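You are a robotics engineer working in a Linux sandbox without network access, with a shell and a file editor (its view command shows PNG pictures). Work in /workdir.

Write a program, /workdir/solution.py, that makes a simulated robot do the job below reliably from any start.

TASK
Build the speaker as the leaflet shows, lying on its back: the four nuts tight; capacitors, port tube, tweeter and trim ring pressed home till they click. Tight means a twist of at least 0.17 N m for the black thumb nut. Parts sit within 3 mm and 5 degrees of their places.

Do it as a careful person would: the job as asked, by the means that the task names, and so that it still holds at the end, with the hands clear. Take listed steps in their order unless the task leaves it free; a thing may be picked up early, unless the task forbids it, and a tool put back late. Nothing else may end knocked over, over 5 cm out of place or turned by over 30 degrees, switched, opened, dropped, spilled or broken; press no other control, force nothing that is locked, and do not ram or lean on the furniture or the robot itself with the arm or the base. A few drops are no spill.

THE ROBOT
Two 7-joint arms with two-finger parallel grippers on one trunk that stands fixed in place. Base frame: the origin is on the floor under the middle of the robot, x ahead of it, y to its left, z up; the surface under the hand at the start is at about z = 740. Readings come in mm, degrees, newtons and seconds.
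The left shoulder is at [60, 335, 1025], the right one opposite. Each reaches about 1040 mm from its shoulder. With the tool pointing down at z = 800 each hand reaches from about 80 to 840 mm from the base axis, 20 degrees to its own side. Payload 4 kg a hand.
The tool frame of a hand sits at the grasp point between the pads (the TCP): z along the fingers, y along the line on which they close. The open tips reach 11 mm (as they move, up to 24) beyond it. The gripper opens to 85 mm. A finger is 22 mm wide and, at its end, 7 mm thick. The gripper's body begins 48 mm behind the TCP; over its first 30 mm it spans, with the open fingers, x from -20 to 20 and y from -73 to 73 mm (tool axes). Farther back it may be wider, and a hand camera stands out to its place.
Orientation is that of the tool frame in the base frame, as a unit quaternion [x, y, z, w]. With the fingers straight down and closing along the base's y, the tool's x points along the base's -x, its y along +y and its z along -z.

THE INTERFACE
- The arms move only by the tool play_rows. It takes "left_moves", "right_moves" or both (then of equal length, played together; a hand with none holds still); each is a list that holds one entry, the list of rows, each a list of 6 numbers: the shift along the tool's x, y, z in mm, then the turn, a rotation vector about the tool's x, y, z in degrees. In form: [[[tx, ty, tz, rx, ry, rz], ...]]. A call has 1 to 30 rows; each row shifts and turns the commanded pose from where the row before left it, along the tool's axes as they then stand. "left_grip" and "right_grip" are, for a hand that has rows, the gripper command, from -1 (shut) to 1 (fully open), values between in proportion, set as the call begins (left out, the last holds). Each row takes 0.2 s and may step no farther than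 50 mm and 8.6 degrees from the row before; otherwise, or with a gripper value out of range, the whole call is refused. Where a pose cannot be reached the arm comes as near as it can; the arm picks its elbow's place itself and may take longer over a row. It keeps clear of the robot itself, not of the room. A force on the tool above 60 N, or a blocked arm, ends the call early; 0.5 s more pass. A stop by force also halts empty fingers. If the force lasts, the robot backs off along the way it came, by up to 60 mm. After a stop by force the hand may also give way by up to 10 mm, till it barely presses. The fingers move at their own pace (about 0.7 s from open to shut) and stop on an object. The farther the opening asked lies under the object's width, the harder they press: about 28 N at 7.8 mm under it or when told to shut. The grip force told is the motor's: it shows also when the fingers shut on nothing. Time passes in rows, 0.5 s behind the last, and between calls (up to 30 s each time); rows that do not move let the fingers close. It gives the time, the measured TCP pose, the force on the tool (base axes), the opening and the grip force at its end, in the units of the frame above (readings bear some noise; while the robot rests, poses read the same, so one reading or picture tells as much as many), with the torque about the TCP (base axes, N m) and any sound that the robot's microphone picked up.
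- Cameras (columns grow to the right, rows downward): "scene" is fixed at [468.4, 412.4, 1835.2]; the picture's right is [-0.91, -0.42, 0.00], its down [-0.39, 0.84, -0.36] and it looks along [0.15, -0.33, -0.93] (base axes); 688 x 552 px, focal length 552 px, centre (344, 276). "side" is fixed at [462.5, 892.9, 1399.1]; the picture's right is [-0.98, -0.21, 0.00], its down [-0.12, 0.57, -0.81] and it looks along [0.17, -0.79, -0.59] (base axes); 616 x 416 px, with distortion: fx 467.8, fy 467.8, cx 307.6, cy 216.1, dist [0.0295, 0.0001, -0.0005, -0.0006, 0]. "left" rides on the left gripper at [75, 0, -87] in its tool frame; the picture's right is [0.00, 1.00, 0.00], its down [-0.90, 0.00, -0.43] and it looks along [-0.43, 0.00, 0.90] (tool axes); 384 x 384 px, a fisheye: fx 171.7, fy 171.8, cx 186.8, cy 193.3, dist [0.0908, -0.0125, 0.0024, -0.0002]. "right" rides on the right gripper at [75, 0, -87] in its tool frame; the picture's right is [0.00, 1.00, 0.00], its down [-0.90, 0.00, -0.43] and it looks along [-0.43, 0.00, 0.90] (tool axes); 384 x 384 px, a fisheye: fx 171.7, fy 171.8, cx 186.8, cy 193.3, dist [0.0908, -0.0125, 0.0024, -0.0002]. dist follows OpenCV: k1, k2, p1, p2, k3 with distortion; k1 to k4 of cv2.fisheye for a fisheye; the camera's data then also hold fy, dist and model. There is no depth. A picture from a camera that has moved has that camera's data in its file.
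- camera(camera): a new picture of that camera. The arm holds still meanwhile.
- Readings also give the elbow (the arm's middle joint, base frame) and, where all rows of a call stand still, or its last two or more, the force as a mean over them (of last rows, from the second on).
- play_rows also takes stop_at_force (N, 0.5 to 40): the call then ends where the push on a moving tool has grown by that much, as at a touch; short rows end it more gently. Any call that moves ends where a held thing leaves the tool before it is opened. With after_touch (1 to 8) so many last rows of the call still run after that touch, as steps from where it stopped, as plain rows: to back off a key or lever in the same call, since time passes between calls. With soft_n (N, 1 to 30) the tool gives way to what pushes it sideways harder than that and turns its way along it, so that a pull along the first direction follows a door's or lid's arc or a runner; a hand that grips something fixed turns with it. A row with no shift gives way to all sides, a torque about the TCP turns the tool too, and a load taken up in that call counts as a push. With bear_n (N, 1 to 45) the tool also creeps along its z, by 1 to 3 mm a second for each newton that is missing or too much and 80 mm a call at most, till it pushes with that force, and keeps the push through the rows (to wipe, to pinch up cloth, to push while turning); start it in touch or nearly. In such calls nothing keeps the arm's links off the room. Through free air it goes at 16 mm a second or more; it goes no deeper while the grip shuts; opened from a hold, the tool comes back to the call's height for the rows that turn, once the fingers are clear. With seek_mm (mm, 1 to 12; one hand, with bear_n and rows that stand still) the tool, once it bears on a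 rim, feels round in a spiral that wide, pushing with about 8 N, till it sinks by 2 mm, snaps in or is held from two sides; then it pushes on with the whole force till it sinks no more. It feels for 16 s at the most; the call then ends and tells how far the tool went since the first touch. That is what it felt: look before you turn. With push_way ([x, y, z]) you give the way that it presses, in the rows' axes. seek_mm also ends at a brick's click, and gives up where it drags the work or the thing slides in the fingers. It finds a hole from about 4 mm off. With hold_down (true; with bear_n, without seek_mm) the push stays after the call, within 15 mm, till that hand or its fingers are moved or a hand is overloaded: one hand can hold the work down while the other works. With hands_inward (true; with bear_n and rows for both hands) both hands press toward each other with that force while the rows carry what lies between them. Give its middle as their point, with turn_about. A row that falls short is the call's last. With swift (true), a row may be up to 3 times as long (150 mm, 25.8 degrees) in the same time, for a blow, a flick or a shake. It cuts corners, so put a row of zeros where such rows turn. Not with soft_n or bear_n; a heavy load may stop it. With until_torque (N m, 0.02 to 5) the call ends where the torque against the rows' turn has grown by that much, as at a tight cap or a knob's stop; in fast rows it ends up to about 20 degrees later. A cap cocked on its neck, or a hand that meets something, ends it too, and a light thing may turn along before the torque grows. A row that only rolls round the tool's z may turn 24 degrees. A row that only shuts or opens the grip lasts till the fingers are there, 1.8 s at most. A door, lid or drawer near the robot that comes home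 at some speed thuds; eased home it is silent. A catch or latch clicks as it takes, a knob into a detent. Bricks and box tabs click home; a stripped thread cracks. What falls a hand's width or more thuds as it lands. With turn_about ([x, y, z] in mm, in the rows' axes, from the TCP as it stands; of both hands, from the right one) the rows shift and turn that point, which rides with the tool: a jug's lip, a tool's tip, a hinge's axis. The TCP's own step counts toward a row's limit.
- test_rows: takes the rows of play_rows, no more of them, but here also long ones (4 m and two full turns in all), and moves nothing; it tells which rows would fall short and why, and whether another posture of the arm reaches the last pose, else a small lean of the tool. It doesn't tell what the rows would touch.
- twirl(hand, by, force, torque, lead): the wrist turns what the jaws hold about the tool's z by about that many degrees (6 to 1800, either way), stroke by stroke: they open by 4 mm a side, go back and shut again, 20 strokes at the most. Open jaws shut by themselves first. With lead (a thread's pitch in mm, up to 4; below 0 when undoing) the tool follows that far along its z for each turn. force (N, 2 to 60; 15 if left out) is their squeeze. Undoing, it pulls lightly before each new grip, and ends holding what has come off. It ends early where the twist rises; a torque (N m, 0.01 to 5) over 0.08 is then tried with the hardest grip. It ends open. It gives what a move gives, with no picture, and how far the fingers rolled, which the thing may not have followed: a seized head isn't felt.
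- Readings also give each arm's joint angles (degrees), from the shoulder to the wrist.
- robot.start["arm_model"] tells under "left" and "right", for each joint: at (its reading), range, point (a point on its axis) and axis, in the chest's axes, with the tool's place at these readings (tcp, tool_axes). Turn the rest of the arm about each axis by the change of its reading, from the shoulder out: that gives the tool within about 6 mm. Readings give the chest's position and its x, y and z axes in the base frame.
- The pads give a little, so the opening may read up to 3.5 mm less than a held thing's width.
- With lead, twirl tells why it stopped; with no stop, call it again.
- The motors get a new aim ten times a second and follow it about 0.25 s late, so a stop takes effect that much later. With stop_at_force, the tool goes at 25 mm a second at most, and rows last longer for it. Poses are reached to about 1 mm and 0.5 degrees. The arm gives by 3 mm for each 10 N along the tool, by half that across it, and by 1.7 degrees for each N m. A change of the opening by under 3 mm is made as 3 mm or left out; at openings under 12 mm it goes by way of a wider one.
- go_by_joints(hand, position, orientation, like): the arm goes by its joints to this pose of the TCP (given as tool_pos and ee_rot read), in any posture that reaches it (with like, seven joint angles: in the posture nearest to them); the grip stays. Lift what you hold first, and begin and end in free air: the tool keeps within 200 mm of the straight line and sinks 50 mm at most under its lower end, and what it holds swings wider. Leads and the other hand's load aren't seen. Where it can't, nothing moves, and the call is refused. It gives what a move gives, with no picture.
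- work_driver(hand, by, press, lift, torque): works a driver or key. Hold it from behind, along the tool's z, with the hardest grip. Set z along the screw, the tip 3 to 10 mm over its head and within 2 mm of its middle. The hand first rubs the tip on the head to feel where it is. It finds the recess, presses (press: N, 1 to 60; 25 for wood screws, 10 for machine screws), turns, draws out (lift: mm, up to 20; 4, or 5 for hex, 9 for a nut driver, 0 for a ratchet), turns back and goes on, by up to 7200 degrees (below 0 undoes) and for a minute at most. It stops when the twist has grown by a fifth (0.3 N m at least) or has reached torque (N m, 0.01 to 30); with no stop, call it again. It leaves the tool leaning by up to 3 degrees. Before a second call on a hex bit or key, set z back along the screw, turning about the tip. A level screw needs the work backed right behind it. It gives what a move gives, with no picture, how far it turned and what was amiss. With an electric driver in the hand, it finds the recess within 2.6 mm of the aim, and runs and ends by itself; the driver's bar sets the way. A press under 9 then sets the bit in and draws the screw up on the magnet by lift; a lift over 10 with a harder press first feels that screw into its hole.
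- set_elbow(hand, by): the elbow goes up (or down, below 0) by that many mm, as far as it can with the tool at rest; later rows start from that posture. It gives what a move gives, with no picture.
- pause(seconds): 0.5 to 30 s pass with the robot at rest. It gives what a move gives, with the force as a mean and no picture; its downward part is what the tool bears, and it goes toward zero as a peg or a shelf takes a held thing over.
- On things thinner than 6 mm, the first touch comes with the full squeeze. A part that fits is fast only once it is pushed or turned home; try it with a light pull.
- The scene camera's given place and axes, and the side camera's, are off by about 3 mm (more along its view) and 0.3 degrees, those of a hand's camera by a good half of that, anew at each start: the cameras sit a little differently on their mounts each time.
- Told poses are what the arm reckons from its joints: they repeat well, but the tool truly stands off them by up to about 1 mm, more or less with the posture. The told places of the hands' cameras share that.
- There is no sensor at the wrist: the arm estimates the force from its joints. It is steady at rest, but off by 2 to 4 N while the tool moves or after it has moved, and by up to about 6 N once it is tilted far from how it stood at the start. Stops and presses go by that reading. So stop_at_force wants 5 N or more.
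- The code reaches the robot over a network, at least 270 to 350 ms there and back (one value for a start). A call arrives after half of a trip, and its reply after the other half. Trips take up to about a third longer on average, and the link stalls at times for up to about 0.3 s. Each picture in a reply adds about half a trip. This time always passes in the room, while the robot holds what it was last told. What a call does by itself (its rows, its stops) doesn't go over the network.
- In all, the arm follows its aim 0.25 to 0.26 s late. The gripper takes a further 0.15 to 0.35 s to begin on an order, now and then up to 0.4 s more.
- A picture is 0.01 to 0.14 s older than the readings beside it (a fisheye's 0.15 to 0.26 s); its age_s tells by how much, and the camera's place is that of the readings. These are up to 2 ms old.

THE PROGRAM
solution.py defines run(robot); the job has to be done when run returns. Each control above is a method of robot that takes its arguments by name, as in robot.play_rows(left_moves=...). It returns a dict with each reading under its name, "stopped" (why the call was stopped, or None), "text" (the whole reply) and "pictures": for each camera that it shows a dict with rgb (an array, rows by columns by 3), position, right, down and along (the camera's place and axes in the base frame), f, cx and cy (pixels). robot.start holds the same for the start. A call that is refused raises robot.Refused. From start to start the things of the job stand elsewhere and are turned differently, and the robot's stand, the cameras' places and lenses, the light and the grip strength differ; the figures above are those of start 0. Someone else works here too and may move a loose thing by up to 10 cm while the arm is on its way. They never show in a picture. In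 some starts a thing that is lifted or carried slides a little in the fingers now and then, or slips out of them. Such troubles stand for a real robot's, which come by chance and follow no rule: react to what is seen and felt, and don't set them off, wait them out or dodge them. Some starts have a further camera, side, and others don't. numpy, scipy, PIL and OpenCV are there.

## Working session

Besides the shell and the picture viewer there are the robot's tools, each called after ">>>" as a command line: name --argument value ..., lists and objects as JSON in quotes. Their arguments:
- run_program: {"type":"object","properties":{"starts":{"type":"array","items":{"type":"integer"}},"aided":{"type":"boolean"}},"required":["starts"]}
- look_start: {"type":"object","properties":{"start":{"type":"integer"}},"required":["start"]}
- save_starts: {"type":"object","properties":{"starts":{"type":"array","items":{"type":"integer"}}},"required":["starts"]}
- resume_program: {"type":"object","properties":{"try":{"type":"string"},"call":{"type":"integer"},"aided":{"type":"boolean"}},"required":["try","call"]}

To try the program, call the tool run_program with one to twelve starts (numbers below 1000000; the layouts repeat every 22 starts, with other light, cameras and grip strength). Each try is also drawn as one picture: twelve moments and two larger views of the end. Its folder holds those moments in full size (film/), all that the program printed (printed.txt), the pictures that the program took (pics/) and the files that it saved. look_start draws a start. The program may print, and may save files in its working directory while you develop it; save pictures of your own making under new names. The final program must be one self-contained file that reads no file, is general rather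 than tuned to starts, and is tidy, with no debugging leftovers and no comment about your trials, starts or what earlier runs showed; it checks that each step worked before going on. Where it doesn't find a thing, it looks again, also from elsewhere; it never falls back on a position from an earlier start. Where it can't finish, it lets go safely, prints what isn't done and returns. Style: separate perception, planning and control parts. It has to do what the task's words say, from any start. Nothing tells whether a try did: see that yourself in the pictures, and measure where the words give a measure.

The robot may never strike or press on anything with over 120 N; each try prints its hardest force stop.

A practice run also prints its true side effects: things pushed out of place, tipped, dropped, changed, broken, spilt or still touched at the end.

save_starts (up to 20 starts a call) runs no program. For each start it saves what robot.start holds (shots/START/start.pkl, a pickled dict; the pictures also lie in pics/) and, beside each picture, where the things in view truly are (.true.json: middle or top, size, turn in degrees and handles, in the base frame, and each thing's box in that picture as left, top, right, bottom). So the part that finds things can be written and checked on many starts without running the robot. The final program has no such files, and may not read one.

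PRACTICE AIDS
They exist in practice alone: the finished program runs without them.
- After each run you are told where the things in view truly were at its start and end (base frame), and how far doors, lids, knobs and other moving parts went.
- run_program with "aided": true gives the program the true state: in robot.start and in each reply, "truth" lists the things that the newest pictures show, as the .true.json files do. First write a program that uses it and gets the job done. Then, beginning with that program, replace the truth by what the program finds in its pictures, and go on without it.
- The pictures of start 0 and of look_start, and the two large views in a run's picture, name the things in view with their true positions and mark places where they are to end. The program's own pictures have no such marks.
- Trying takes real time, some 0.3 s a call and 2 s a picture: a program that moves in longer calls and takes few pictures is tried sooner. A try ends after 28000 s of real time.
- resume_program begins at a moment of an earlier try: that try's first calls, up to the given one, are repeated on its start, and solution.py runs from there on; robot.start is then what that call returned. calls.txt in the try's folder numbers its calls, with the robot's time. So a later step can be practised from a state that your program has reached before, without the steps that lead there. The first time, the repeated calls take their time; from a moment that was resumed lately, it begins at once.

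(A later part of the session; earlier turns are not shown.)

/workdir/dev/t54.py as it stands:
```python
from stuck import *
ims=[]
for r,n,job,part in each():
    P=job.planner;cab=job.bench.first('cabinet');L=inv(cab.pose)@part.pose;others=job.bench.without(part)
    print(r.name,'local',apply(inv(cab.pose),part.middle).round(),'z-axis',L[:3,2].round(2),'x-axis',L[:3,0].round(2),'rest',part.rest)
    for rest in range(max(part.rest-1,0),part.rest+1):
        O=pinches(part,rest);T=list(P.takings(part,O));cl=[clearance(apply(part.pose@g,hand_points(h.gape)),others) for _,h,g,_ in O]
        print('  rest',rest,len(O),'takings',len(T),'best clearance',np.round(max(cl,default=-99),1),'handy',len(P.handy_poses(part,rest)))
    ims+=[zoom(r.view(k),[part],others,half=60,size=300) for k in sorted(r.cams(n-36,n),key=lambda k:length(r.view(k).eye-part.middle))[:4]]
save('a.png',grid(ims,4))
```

```bash
cd /workdir/dev; export OMP_NUM_THREADS=1; cat stuck.py; cat ../src/3_planning.py
```

```text
from lib import *
class R: pass
def job_at(name,n):
    r=Run(name);st=r.snap(n);rb=R();rb.start=r.start;job=Job(rb)
    T=job.bench.things=[Thing(k,p) for k,p in st['scene']]
    for t,h in zip(T,st['hosts']):
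        if h is not None: t.ride_on(T[h])
    job.bench.fitted=[T[i] for i in st['fitted']];job.planner.table=st['table'];return r,job
CASES=[('024_start56',262,'dowel',(560,-34,744)),('024_start69',319,'dowel',(582,0,753)),('024_start67',108,'pad',(596,-22,766)),('024_start66',125,'pad',(604,2,767))]
def each(cs=CASES):
    for name,n,kind,at in cs:
        r,job=job_at(name,n);yield r,n,job,min((t for t in job.bench.things if t.kind==kind),key=lambda t:length(t.middle-at))
# ======================================================================================
# Planning
# ======================================================================================

@dataclass(frozen=True)
class Hold:
    """How a part is handled."""
    point: tuple  # where the fingertips reach, in its frame
    headings: tuple  # the ways the hand may face there; None for any
    leans: tuple  # of the hand, in order of liking
    width: float  # openings: on the part,
    gape: float  # before taking it,
    release: float  # after letting go,
    stance: float  # and for pressing on it
    top: float  # the level that is pressed on
    entry: float  # heights over its seat: where it first meets the work,
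    drop: float = 0.0  # and where it is let go


LEANS = (10, 18, 26, 34, 42)
HOLDS = {
    'board': Hold((*POST, 3.5), (180, 150, 210), (0, 10, 20, 30), 8, 26, 18, 0, 20.3, 14),
    'capacitor': Hold((0, 0, 10), None, (0, *LEANS), 16, 32, 24, 0, 24, 8.3),
    'coil': Hold((0, 0, 2.5), None, (0, *LEANS), 31.5, 46, 37, 14, 16, 19),
    'pad': Hold((0, 0, 12), (0, 180), (6, 14, 22, 30), 19, 48, 36, 12, 23.3, 8, 1),
    'brace': Hold((0, 0, 4), (90, 270), (10, 0, 20, 30), 12, 28, 22, 0, 30, 35),
    'dowel': Hold((0, 0, 12), None, LEANS, 8, 22, 16, 0, 30, 20, 9.5),
    'baffle': Hold((5.7, 0, 1.2), (90, 270), (0, 10, 20), 37, 50, 48, 12, 12, 20),
    'nut': Hold((0, 0, 2.5), None, (0, 10, 20, 30), 23.5, 36, 32, 12, 14, 8),
    'tweeter': Hold((0, 0, 15), None, LEANS, 51.4, 68, 60, 32, 32, 23, 9.5),
    'port': Hold((0, 0, 33), None, LEANS, 39, 56, 48, 24, 54.5, 45, 13.5),
    'woofer': Hold((0, 0, 43), None, LEANS, 22, 40, 34, 0, 67, 44.5),
    'ring': Hold((0, -52.8, 1.5), None, (0, *LEANS), 15, 32, 22, 85, 12, 4.5, 3),
}
WAISTS = {  # where a toppled part can be pinched: x and z in its frame, and its width there
    'board': ((-25, 1, 70), (25, 1, 70)), 'capacitor': ((0, 13, 16),), 'coil': ((0, 8, 31.5),),
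    'pad': ((0, 12.5, 33.4),), 'brace': ((0, 15, 12),), 'dowel': ((0, 17, 8),), 'nut': ((0, 8, 23.5),),
    'tweeter': ((0, 27.5, 51.4),), 'port': ((0, 49.5, 39),), 'woofer': ((0, 54, 22), (0, 15, 58)),
}
ALOFT = TABLE + 240
FOAM_SQUEEZE = 0.55
PAD_CANT = 8  # beside a wall the hand is tilted sideways by this much, so that its linkage clears the wall
RING_CHORD = 13  # off its middle by this much, the open fingertips stand on the ring's ridge
CAMERA = np.array([75.0, 0.0, -87.0])
CAMERA_HOUSING = np.array(list(product(np.linspace(40, 100, 5), np.linspace(-35, 35, 6), (-76, -100, -125))))
WRIST = np.array([(*turn(z=angle)[:2, 0] * 48, z) for angle in range(0, 360, 20) for z in range(-150, -360, -15)])
BULK = np.array([(100, 0, -76), (-37, 0, -68), (-48, 0, -150)])  # the corners that come lowest when the hand leans


def pointing(heading, lean=0.0):
    """The tool pointing down, its camera toward the heading and its fingers leaning that way."""
    return turn(z=heading) @ turn(x=180) @ turn(y=lean)


def canted(angle, hold):
    """A sideways tilt of the tool about its fingertips."""
    return shift(z=fingertip(hold.width)) @ turn(x=angle) @ shift(z=-fingertip(hold.width))


def way_out(tool):
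    """The direction nearest to upward in which the fingers slide off what lies between them."""
    return unit(UP - tool[2, 1] * tool[:3, 1])


def heading_of(tool):
    return azimuth(tool[:3, 1]) + 90


def leans_far(tool):
    return not -5 < np.degrees(np.arcsin(tool[2, 0])) < 45


@lru_cache(64)
def hand_points(opening):
    return np.vstack(hand_blocks(opening) + [CAMERA_HOUSING, WRIST])


def clearance(points, things, slack=0.0):
    """The least distance of the points from the table and, with some slack, from the things; up to 20 mm."""
    least = min(20.0, 4 * (points[:, 2].min() - TABLE))
    for thing in things:
        if least < 0:
            break
        near = points[length(points - thing.middle) < thing.shape.size + least]
        if len(near):
            least = min(least, thing.distance(near).min() + slack)
    return least


class Reach:
    """What one arm can reach."""

    def __init__(self, start, side):
        model = start['arm_model'][side]
        joints = np.array(model['point'])
        self.shoulder = start['chest position'] + joints[1] @ np.array(start['chest axes'])
        self.forearm = length(joints[5] - joints[3])
        self.span = length(joints[3] - joints[1]) + self.forearm
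        self.hand = length(model['tcp'] - joints[5])
        self.outward = np.sign(self.shoulder[1])
        self.home = shift(470, 440 * self.outward, 960) @ pointing(0)

    def to_wrist(self, tool):
        return apply(tool, [0, 0, -self.hand]) - self.shoulder

    def spare(self, tool):
        return self.span - length(self.to_wrist(tool))

    def roll(self, tool):
        """The heading of the hand from the line of the arm; the wrist cannot roll through 180."""
        return wrap(heading_of(tool) - azimuth(self.to_wrist(tool)))

    def bend(self, tool):
        """The angle between the forearm and the hand, with the elbow up."""
        away = self.to_wrist(tool)
        cosine = (away @ away + self.forearm ** 2 - (self.span - self.forearm) ** 2) / (2 * length(away) * self.forearm)
        return angle_between(apply(turn(*np.degrees(np.arccos(cosine)) * unit(np.cross(UP, away))), away), tool[:3, 2])

    def allows(self, tool, lift=0.0):
        """Whether the hand can be there and rise by the lift, with an easy wrist and off the other arm's side."""
        lifted = shift(z=lift) @ tool
        return (8 < self.spare(tool) < self.span - 400 and self.spare(lifted) > 4
                and abs(self.roll(tool)) < (135 if leans_far(tool) else 152)
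                and self.bend(tool) > 25 and self.bend(lifted) < 112
                and min(apply(tool, [[0, 0, 0], [0, 0, -self.hand]])[:, 1] * self.outward) > -230)

    def drawn_in(self, tool, spare):
        """The pose, moved level toward the shoulder if need be to have that much reach to spare."""
        away = self.to_wrist(tool)
        excess = length(away[:2]) - np.sqrt(max((self.span - spare) ** 2 - away[2] ** 2, 0))
        return shift(*-max(excess, 0) * unit(away[:2])) @ tool

    def between(self, start, end, shares):
        """Poses on the straight way between two, with the wrist rolling the way that it can."""
        ends = []
        for tool in (start, end):
            heading = azimuth(self.to_wrist(tool)) + self.roll(tool)
            ends.append(np.r_[tool[:3, 3], heading, turn_of(inv(pointing(heading)) @ tool)])
        blends = ends[0] + np.outer(shares, ends[1] - ends[0])
        return [shift(*b[:3]) @ pointing(b[3]) @ turn(*b[4:]) for b in blends]


def effort(poses, pace):
    """For each pose of a path, how many rows it takes to get there."""
    steps = [inv(a) @ b for a, b in zip(poses, poses[1:])]
    return np.cumsum([0] + [max(length(s[:3, 3]) / pace, length(turn_of(s)) / 8, 1e-6) for s in steps])


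def straight_path(reach, start, end, pace):
    count = int(np.ceil(effort(reach.between(start, end, np.linspace(0, 1, 9)), pace)[-1]))
    return reach.between(start, end, np.arange(1, count + 1) / count)


def clear_path(reach, start, end, body, relief, headroom, floor, pace):
    """A path up, across and down on which the body (points in the tool frame) stays over the relief."""
    shares = np.linspace(0, 1, 61)
    poses = reach.between(start, end, shares)
    need = []
    for pose in poses:
        points = apply(pose, body)
        need.append(pose[2, 3] + (np.maximum(relief.under(points) + headroom, floor) - points[:, 2]).max())
    run = length((end - start)[:2, 3]) + length(turn_of(inv(start) @ end))
    need = np.maximum(need, min(start[2, 3], end[2, 3]))
    need = np.minimum(np.maximum.accumulate(np.maximum(need, start[2, 3])),
                      np.maximum.accumulate(np.maximum(need, end[2, 3])[::-1])[::-1])
    need[0], need[-1] = max(need[0], start[2, 3]), max(need[-1], end[2, 3])
    heights = (need - np.maximum(run * abs(shares[:, None] - shares) - 10, 0)).max(1)

    def lifted(at):
        return [reach.drawn_in(shift(z=z - pose[2, 3]) @ pose, 2)
                for pose, z in zip(reach.between(start, end, at), np.interp(at, shares, heights))]

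    rows = effort(lifted(shares), pace)
    across = lifted(np.interp(np.linspace(0, rows[-1], int(np.ceil(rows[-1])) + 1), rows, shares))
    up = straight_path(reach, start, across[0], 0.7 * pace) if across[0][2, 3] > start[2, 3] + 0.01 else []
    down = straight_path(reach, across[-1], end, 0.7 * pace) if across[-1][2, 3] > end[2, 3] + 0.01 else []
    return up + across[1:] + across[-1:] * bool(down) + down


def grasps(part):
    """Ways to hold an upright part: the tool's pose in its frame, and how little that way is liked."""
    hold = HOLDS[part.kind]
    for (rank, lean), heading in product(enumerate(hold.leans), hold.headings or range(0, 360, 15)):
        corner = shift(z=11 * np.sin(np.radians(lean)))
        at = shift(*hold.point) @ turn(z=heading) if hold.headings else turn(z=heading) @ shift(*hold.point)
        yield corner @ at @ pointing(0, lean) @ shift(z=-fingertip(hold.width)), rank


def pinches(part, rest):
    """Ways to pinch a toppled part that let the hand lay it down in one of its rests, the best liked first.

    Each is: how little it is liked, the hold, the tool's pose in the part's frame, and the twin of the rest it ends in."""
    usual, shape, found = HOLDS[part.kind], part.shape, []
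    lying, resting = shift(z=-part.points[:, 2].min()) @ part.pose, shape.resting(shape.rests[rest])
    ends = shape.twins + [shape.resting(turn(y=tilt)) for tilt in shape.brinks]
    lines = [(twin @ shift(x, 0, z) @ turn(z=usual.headings[0] if usual.headings else 0), width, 0)
             for (x, z, width), twin in product(WAISTS[part.kind], shape.twins)]
    if shape.repeats or rest == part.rest:
        lines += [(shift(z=shape.height / 2) @ turn(*skew * lying[2, :3]) @ turn(x=90 * s), shape.height, skew)
                  for s in SIGNS for skew in (0, *(-16, 16) * (part.kind == 'dowel'))]
    for line, width, skew in lines:
        hold = replace(usual, width=width * (FOAM_SQUEEZE if part.kind == 'pad' else 1), gape=width + 14, release=width + 8)
        slant = abs((lying @ line)[2, 1])
        if slant > 0.55:
            continue
        if rest == part.rest:
            twins = [max(shape.twins, key=lambda t: (resting @ t)[2, :3] @ lying[2, :3])]
        else:
            level = (t for t in ends if abs((resting @ t @ line)[2, 1]) < 0.01)
            twins = {tuple((resting @ t)[2].round(2)): t for t in level}.values()
        tips = [(11 * s, (hold.gape / 2 + 7) * t, fingertip(hold.width)) for s in SIGNS for t in SIGNS]
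        for twin, angle in product(twins, range(0, 360, 10)):
            frames = [pose @ line @ turn(y=angle) for pose in (lying, resting @ twin)]
            flatness = 1 + max(frame[2, 2] for frame in frames)
            for aside, depth in product(range(-8, 9, 2), (2, 4, 7, 11)) if flatness < 0.7 else ():
                offset = shift(aside, 0, depth - fingertip(hold.width))
                if all(apply(f @ offset, tips)[:, 2].min() > 0.3 and apply(f @ offset, BULK)[:, 2].min() > 10 for f in frames):
                    rank = 10 / min(depth, 11 - abs(aside)) + 8 * slant + 4 * flatness + abs(skew) / 2
                    found.append((rank, hold, line @ turn(y=angle) @ offset, twin))
    return sorted(found, key=lambda pinch: pinch[0])


def spins(pose, count=24):
    """The pose turned all round the upright line through its origin."""
    return [twisted(pose, np.array([0, 0, 0, 0, 0, 360 * k / count]), pose[:3, 3]) for k in range(count)]


@dataclass
class Move:
    """An arm takes a part with a grasp (the tool in the part's frame) and brings it to a goal."""
    arm: object
    part: Thing
    hold: Hold
    grasp: np.ndarray
    goal: np.ndarray
    cant: float = 0.0  # how far the hand is tilted sideways until it has shut on the part
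    final: bool = False  # whether the goal is the part's seat

    @property
    def taking(self):
        return self.part.pose @ self.grasp @ canted(self.cant, self.hold)


class Planner:
    """Chooses arms and poses for what stands on the bench."""

    def __init__(self, arms, bench):
        self.arms, self.bench = arms, bench
        self.table = None
        self.whim = 0.0  # the roll of the wrist that is liked best; it is varied after a setback
        self.slack = 0.0  # by how much the fingers may brush what lies beside a part
        self.caution = 0.0  # further headroom while a tall part may lie on top of anything

    def mark_table(self):
        """The table surely reaches as far as the kit is spread on it."""
        self.table = cv2.convexHull(np.vstack([t.points[:, :2] for t in self.bench.things]).astype(np.float32))

    def awkwardness(self, arm, tool, points, things, lift, roll=0.0, slack=0.0):
        """A cost for having the hand (its points) at a pose; infinite where it cannot be."""
        if not arm.reach.allows(tool, lift):
            return np.inf
        room = clearance(apply(tool, points), things, slack)
        if room < 0:
            return np.inf
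        return 12 / (room + 1.5) + abs(arm.reach.roll(tool) - roll - self.whim) / 90 + max(0, 25 - arm.reach.spare(tool)) / 12

    def cost_of_taking(self, arm, tool, points, things, lift):
        """The awkwardness of a grasp, with the way down to it if that is slanted."""
        if abs(tool[2, 1]) > 0.1:
            points = np.vstack([points + back * way_out(tool) @ tool[:3, :3] for back in (0, 8, 16, 28)])
        return self.awkwardness(arm, tool, points, things, lift, slack=self.slack)

    def easiest(self, arms, tools, opening, things, lift, roll=0.0):
        """The cost, arm and pose of the least awkward of these poses."""
        points = hand_points(opening)
        return min(((self.awkwardness(arm, tool, points, things, lift, roll) + arm.parked / 2, arm, tool)
                    for arm, tool in product(arms, tools)), key=lambda option: option[0])

    def path(self, arm, goal, opening):
        body = np.vstack([hand_points(round(arm.opening)), hand_points(opening)])
        relief = Relief(self.bench.without(arm.load), 14)
        if not arm.load:
            return clear_path(arm.reach, arm.aim, goal, body, relief, 20 + self.caution, TABLE + 80 + self.caution / 2, 46)
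        body = np.vstack([body, apply(arm.load.local, arm.load.shape.points)])
        return clear_path(arm.reach, arm.aim, goal, body, relief, 20, TABLE + 45, 36)

    @staticmethod
    def aloft(arm, tool):
        """An upright pose high over the given one."""
        return arm.reach.drawn_in(shift(*tool[:2, 3], ALOFT) @ pointing(heading_of(tool)), 20)

    def viewpoint(self, eye, arms):
        """An arm and a pose that bring its camera to this place, or as near it as can be, looking down."""
        tools = [shift(*eye) @ pointing(heading, 20) @ shift(*-CAMERA) for heading in range(0, 360, 30)]
        arm, tool = min(product(arms, tools), key=lambda o: (
            abs(o[0].reach.roll(o[1])) + 90 * o[0].parked + 2 * max(0, 20 - o[0].reach.spare(o[1]))))
        return arm, arm.reach.drawn_in(tool, 15)

    def raised(self, tool, opening, gap=12):
        """The pose, lifted if need be so that the hand is that far over all that stands under it."""
        hand = apply(tool, hand_points(opening))
        return shift(z=max((Relief(self.bench.things, 4).under(hand) + gap - hand[:, 2]).max(), 0)) @ tool

    def approach(self, arm, goal):
        """A short path to a pose nearby and lower down: straight if there is room, else across and then down."""
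        paths = [straight_path(arm.reach, arm.aim, goal, pace) for pace in (8, 30)]
        hand = np.vstack([apply(pose, hand_points(round(arm.opening))) for pose in paths[0]])
        if clearance(hand, self.bench.things) > 3:
            return paths[1]
        corner = shift(z=arm.aim[2, 3] - goal[2, 3]) @ goal
        return straight_path(arm.reach, arm.aim, corner, 30) + [corner] + straight_path(arm.reach, corner, goal, 20)

    def circle(self, arm, spot, height):
        """Poses over a spot that show it from four sides."""
        headings = azimuth(spot - arm.reach.shoulder) + arm.reach.outward * np.array([120, 40, -40, -120])
        tools = (arm.reach.drawn_in(shift(*spot[:2], height) @ pointing(heading), 25) for heading in headings)
        return [arm.reach.drawn_in(self.raised(tool, 85, 25 + self.caution), 10) for tool in tools]

    def placing(self, arm, part, hold, grasp, goals, drop=0.0):
        """The cost and the goal of the easiest way to set down a part that is held with this grasp."""
        cost, _, tool = self.easiest([arm], [shift(z=drop) @ goal @ grasp for goal in goals], hold.release,
                                     self.bench.without(part), max(TABLE + 120 - goals[0][2, 3], 30), 60 * (part.kind == 'nut'))
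        return cost, shift(z=-drop) @ tool @ inv(grasp)

    def can_place(self, arm, goal, most, drop=0.0):
        """Whether the hand can make up for how its load has swung in the fingers, by so many degrees at most."""
        part, move = arm.load, arm.move
        swing = length(turn_of(part.local @ move.grasp))
        return swing < 3 or swing < most and self.placing(arm, part, move.hold, inv(part.local), [goal], drop)[0] < np.inf

    def move(self, part, goals, drop=0.0, square=False):
        """The easiest move of an upright part to one of the goals, or None. A square grasp has the tool along its axis."""
        hold, others = HOLDS[part.kind], self.bench.without(part)
        points = np.vstack([hand_points(hold.width), hand_points(hold.gape)])
        least, best, placings = np.inf, None, {}
        cants = PAD_CANT * np.array(sorted(range(-4, 5), key=abs) if part.kind == 'pad' else [0])
        for cant, (grasp, rank), arm in product(cants, grasps(part), self.arms):
            cost = rank + abs(cant) / 2
            if cost >= least or (square and grasp[2, 2] > -0.999):
                continue
            cost += self.cost_of_taking(arm, part.pose @ grasp @ canted(cant, hold), points, others, 70)
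            if cost >= least:
                continue
            key = arm, (grasp if hold.headings else grasp[2]).round(2).tobytes()
            if key not in placings:
                extra, goal = self.placing(arm, part, hold, grasp, goals, drop)
                placings[key] = extra, goal @ grasp
            if cost + placings[key][0] < least:
                least, best = cost + placings[key][0], Move(arm, part, hold, grasp, placings[key][1] @ inv(grasp), cant)
        return best

    def seating(self, part, seat):
        """A move that takes the part straight to its seat, or None."""
        if part.kind == 'pad':
            cabinet = self.bench.first('cabinet').pose
            side = np.sign(apply(inv(cabinet), seat[:3, 3])[1])
            seat = twisted(seat, np.r_[0, 0, 2, PAD_CANT * side * cabinet[:3, 0]], seat[:3, 3])
        goals = [seat @ spin for spin in spins(np.eye(4), part.shape.repeats or 24)]
        move = self.move(part, goals, HOLDS[part.kind].drop, square=part.kind == 'nut')
        return move and replace(move, final=True)

    def free_spots(self, part, toward, wish):
        """Places on the table with room for the part; first those on its way that have the wished room to spare."""
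        grid, others = table_grid(WORK_AREA, 25, TABLE).reshape(-1, 3), self.bench.without(part)
        grid = grid[Relief(others, 0).under(grid) < TABLE + 1]
        room = np.min([length(grid[:, None, :2] - t.points[:, :2]).min(1) for t in others], axis=0) - part.shape.size
        inland = np.array([cv2.pointPolygonTest(self.table, tuple(spot[:2]), True) for spot in grid])
        cost = length(grid - part.middle) + length(grid - toward) + 8 * np.maximum(wish - room, 0)
        return [grid[k] for k in np.argsort(cost) if room[k] > 8 and inland[k] > 35]

    def relay(self, part, seat):
        """A move to a place on the table from which the part can go straight to its seat, or None."""
        start, spots = part.local, self.free_spots(part, seat[:3, 3], 35)
        if not (spots and self.move(part, [goal for spot in spots[::8] for goal in spins(shift(*spot), 4)])):
            return None
        for spot in spots:
            goals = []
            for goal in spins(shift(*spot), 6 if part.shape.repeats else 1):
                part.pose = goal
                if self.seating(part, seat):
                    goals += [goal] if part.shape.repeats else spins(goal)
            part.local = start
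            move = goals and self.move(part, goals)
            if move:
                return move
        return None

    def aside(self, move):
        """A pose on a free spot of the table to which the part of this move can be brought instead."""
        spots = self.free_spots(move.part, move.part.middle, 70)[:12]
        goals = [goal for spot in spots for goal in spins(shift(*spot + 5 * UP), 12)]
        return self.placing(move.arm, move.part, move.hold, move.grasp, goals)[1]

    def takings(self, part, options):
        """Those of the pinches that an arm can make, each as its cost, the arm and the pinch."""
        others = self.bench.without(part)
        for pinch, arm in product(options, self.arms):
            rank, hold, grasp, _ = pinch
            tool, points = part.pose @ grasp, hand_points(hold.gape)
            cost = rank + self.cost_of_taking(arm, tool, points, others, 90)
            if cost < np.inf and clearance(apply(tool, points), [part]) > 0:
                yield cost, arm, pinch

    def handy_poses(self, part, rest):
        """Poses on the table in one of the part's rests from which it can be brought nearer to upright."""
        spots, start, shape = [], part.local, part.shape
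        for spot in self.free_spots(part, self.bench.work.middle, 70):
            if len(spots) < 24 and all(length(spot - other) > 45 for other in spots):
                spots.append(spot)
        places = [spun for spot in spots for spun in spins(shift(*spot), 12)]
        handy = places
        for stage in range(rest):
            resting = part.pose = shape.resting(shape.rests[stage + 1])
            onward, ends, handy = pinches(part, stage), handy, []
            onward = onward[::len(onward) // 40 + 1]
            able = {(arm, id(pinch)) for arm, pinch in product(self.arms, onward) if self.can_lay(arm, part, pinch, ends)}
            for place in places:
                part.pose = place @ resting
                if any((arm, id(pinch)) in able for _, arm, pinch in self.takings(part, onward)):
                    handy.append(part.pose)
        part.local = start
        return handy

    def can_lay(self, arm, part, pinch, poses):
        _, hold, grasp, twin = pinch
        others, points = self.bench.without(part), hand_points(hold.release)
        return any(self.awkwardness(arm, pose @ twin @ grasp, points, others, 120) < np.inf for pose in poses)

    def righting(self, part):
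        """A move that brings a toppled part nearer to upright, or else lays it down more handily, or None."""
        for rest in range(max(part.rest - 1, 0), part.rest + 1):
            least, best = np.inf, None
            takings = list(islice(self.takings(part, pinches(part, rest)), 150))
            poses = takings and self.handy_poses(part, rest)
            for cost, arm, (rank, hold, grasp, twin) in takings if poses else ():
                if rank + 2 > least:
                    break
                if cost < least:
                    extra, goal = self.placing(arm, part, hold, grasp, [pose @ twin for pose in poses])
                    if cost + extra < least:
                        least, best = cost + extra, Move(arm, part, hold, grasp, goal)
            if best:
                return best
        return None

    def advance(self, part, seat):
        """A move of the part that brings it to its seat, or a step nearer, or None."""
        move = None if part.rest else self.seating(part, seat) or self.relay(part, seat)
        return move or (self.righting(part) if part.shape.falls else None)

    def clearing(self, part, seat):
        """A move that takes away the nearest of the loose parts that hem a part in, or None."""
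        bench = self.bench
        loose = (t for t in bench.without(part) if t.kind in HOLDS and t.kind != 'baffle' and not (t.host or t.rest))
        near = sorted((t for t in loose if part.gap_to(t) < 90), key=part.gap_to)
        things, bench.things = bench.things, bench.without(*near)
        helps = near and self.advance(part, seat)
        bench.things = things
        for other in near if helps else ():
            spots = [spot for spot in self.free_spots(other, bench.work.middle, 35)
                     if length(spot - part.middle) > part.shape.size + other.shape.size + 100]
            move = self.move(other, [goal for spot in spots[:8] for goal in spins(shift(*spot), 12)]) if spots else None
            if move:
                return move
        return None

    def next_move(self, part, seat):
        """What to do next to get a part to its seat, or None."""
        for self.slack in (0.0, 3.0):
            move = self.advance(part, seat) or self.clearing(part, seat)
            if move:
                break
        self.slack = 0.0
        return move

    def press(self, part, attempt):
        """An arm and a pose whose fingertips rest on the part; further attempts face other ways."""
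        hold = HOLDS[part.kind]
        ring = part.kind == 'ring'
        spot = apply(part.pose, [*((0, 0) if ring else hold.point[:2]), hold.top])
        tools = [shift(*spot) @ pointing(heading, lean) @ shift(RING_CHORD * ring * (-1) ** attempt + 11 * bool(lean), 0, -fingertip(hold.stance))
                 for lean in (0, 8, 16) for heading in range(0, 360, 15)]
        for count in (24, 48, 72):
            cost, arm, tool = self.easiest(self.arms, tools[:count], hold.stance, self.bench.without(part),
                                           max(TABLE + 120 - spot[2], 30), (0, 90, -60, 45)[attempt % 4])
            if cost < np.inf:
                return arm, tool
        return None

    def pull(self):
        """The least shift of the speaker that lets an upright hand reach every stud, or None."""
        cabinet = self.bench.first('cabinet')
        around = [t for t in self.bench.without(cabinet) if t not in self.bench.fitted]
        for offset in sorted(product(range(-120, 41, 4), range(-100, 101, 4)), key=length):
            pose = shift(*offset) @ cabinet.pose
            spare = min(max(arm.reach.spare(pose @ shift(*at, 150) @ pointing(0)) for arm in self.arms) for at in STUDS)
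            if offset == (0, 0) and spare > 7:
                return None
            if spare > 12 and clearance(apply(shift(z=5) @ pose, cabinet.shape.points), around) > 6:
                return shift(*offset)
        return None
```

```bash
cd /workdir/dev; export OMP_NUM_THREADS=1; timeout 500 python t54.py 2>&1 | tail -20; cat /tmp/o1 | tail -n +9
```

```text
024_start56 local [ 83. -91.   4.] z-axis [-0.96  0.28  0.  ] x-axis [-0.  0. -1.] rest 1
  rest 0 8 takings 0 best clearance -7.4 handy 288
  rest 1 270 takings 1 best clearance 1.6 handy 172
024_start69 local [ 68. -54.  13.] z-axis [ 0.88 -0.47 -0.  ] x-axis [-0.  0. -1.] rest 1
  rest 0 8 takings 0 best clearance -7.4 handy 288
  rest 1 270 takings 0 best clearance -6.9 handy 148
024_start67 local [ 63. -52.  26.] z-axis [ 0.01  1.   -0.  ] x-axis [-1.    0.01  0.  ] rest 2
  rest 1 412 takings 0 best clearance -7.0 handy 102
  rest 2 764 takings 0 best clearance -7.0 handy 111
024_start66 local [ 44. -36.  27.] z-axis [-0.31  0.32  0.9 ] x-axis [-0.9   0.22 -0.38] rest 0
  rest 0 962 takings 0 best clearance -0.4 handy 180
baffle_024_66_444 24 [ 1.75 -0.   -0.05] [1, 182, 194] T 1.03 off 1 t24 ex 0.62 res 0.81 | 97s
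```

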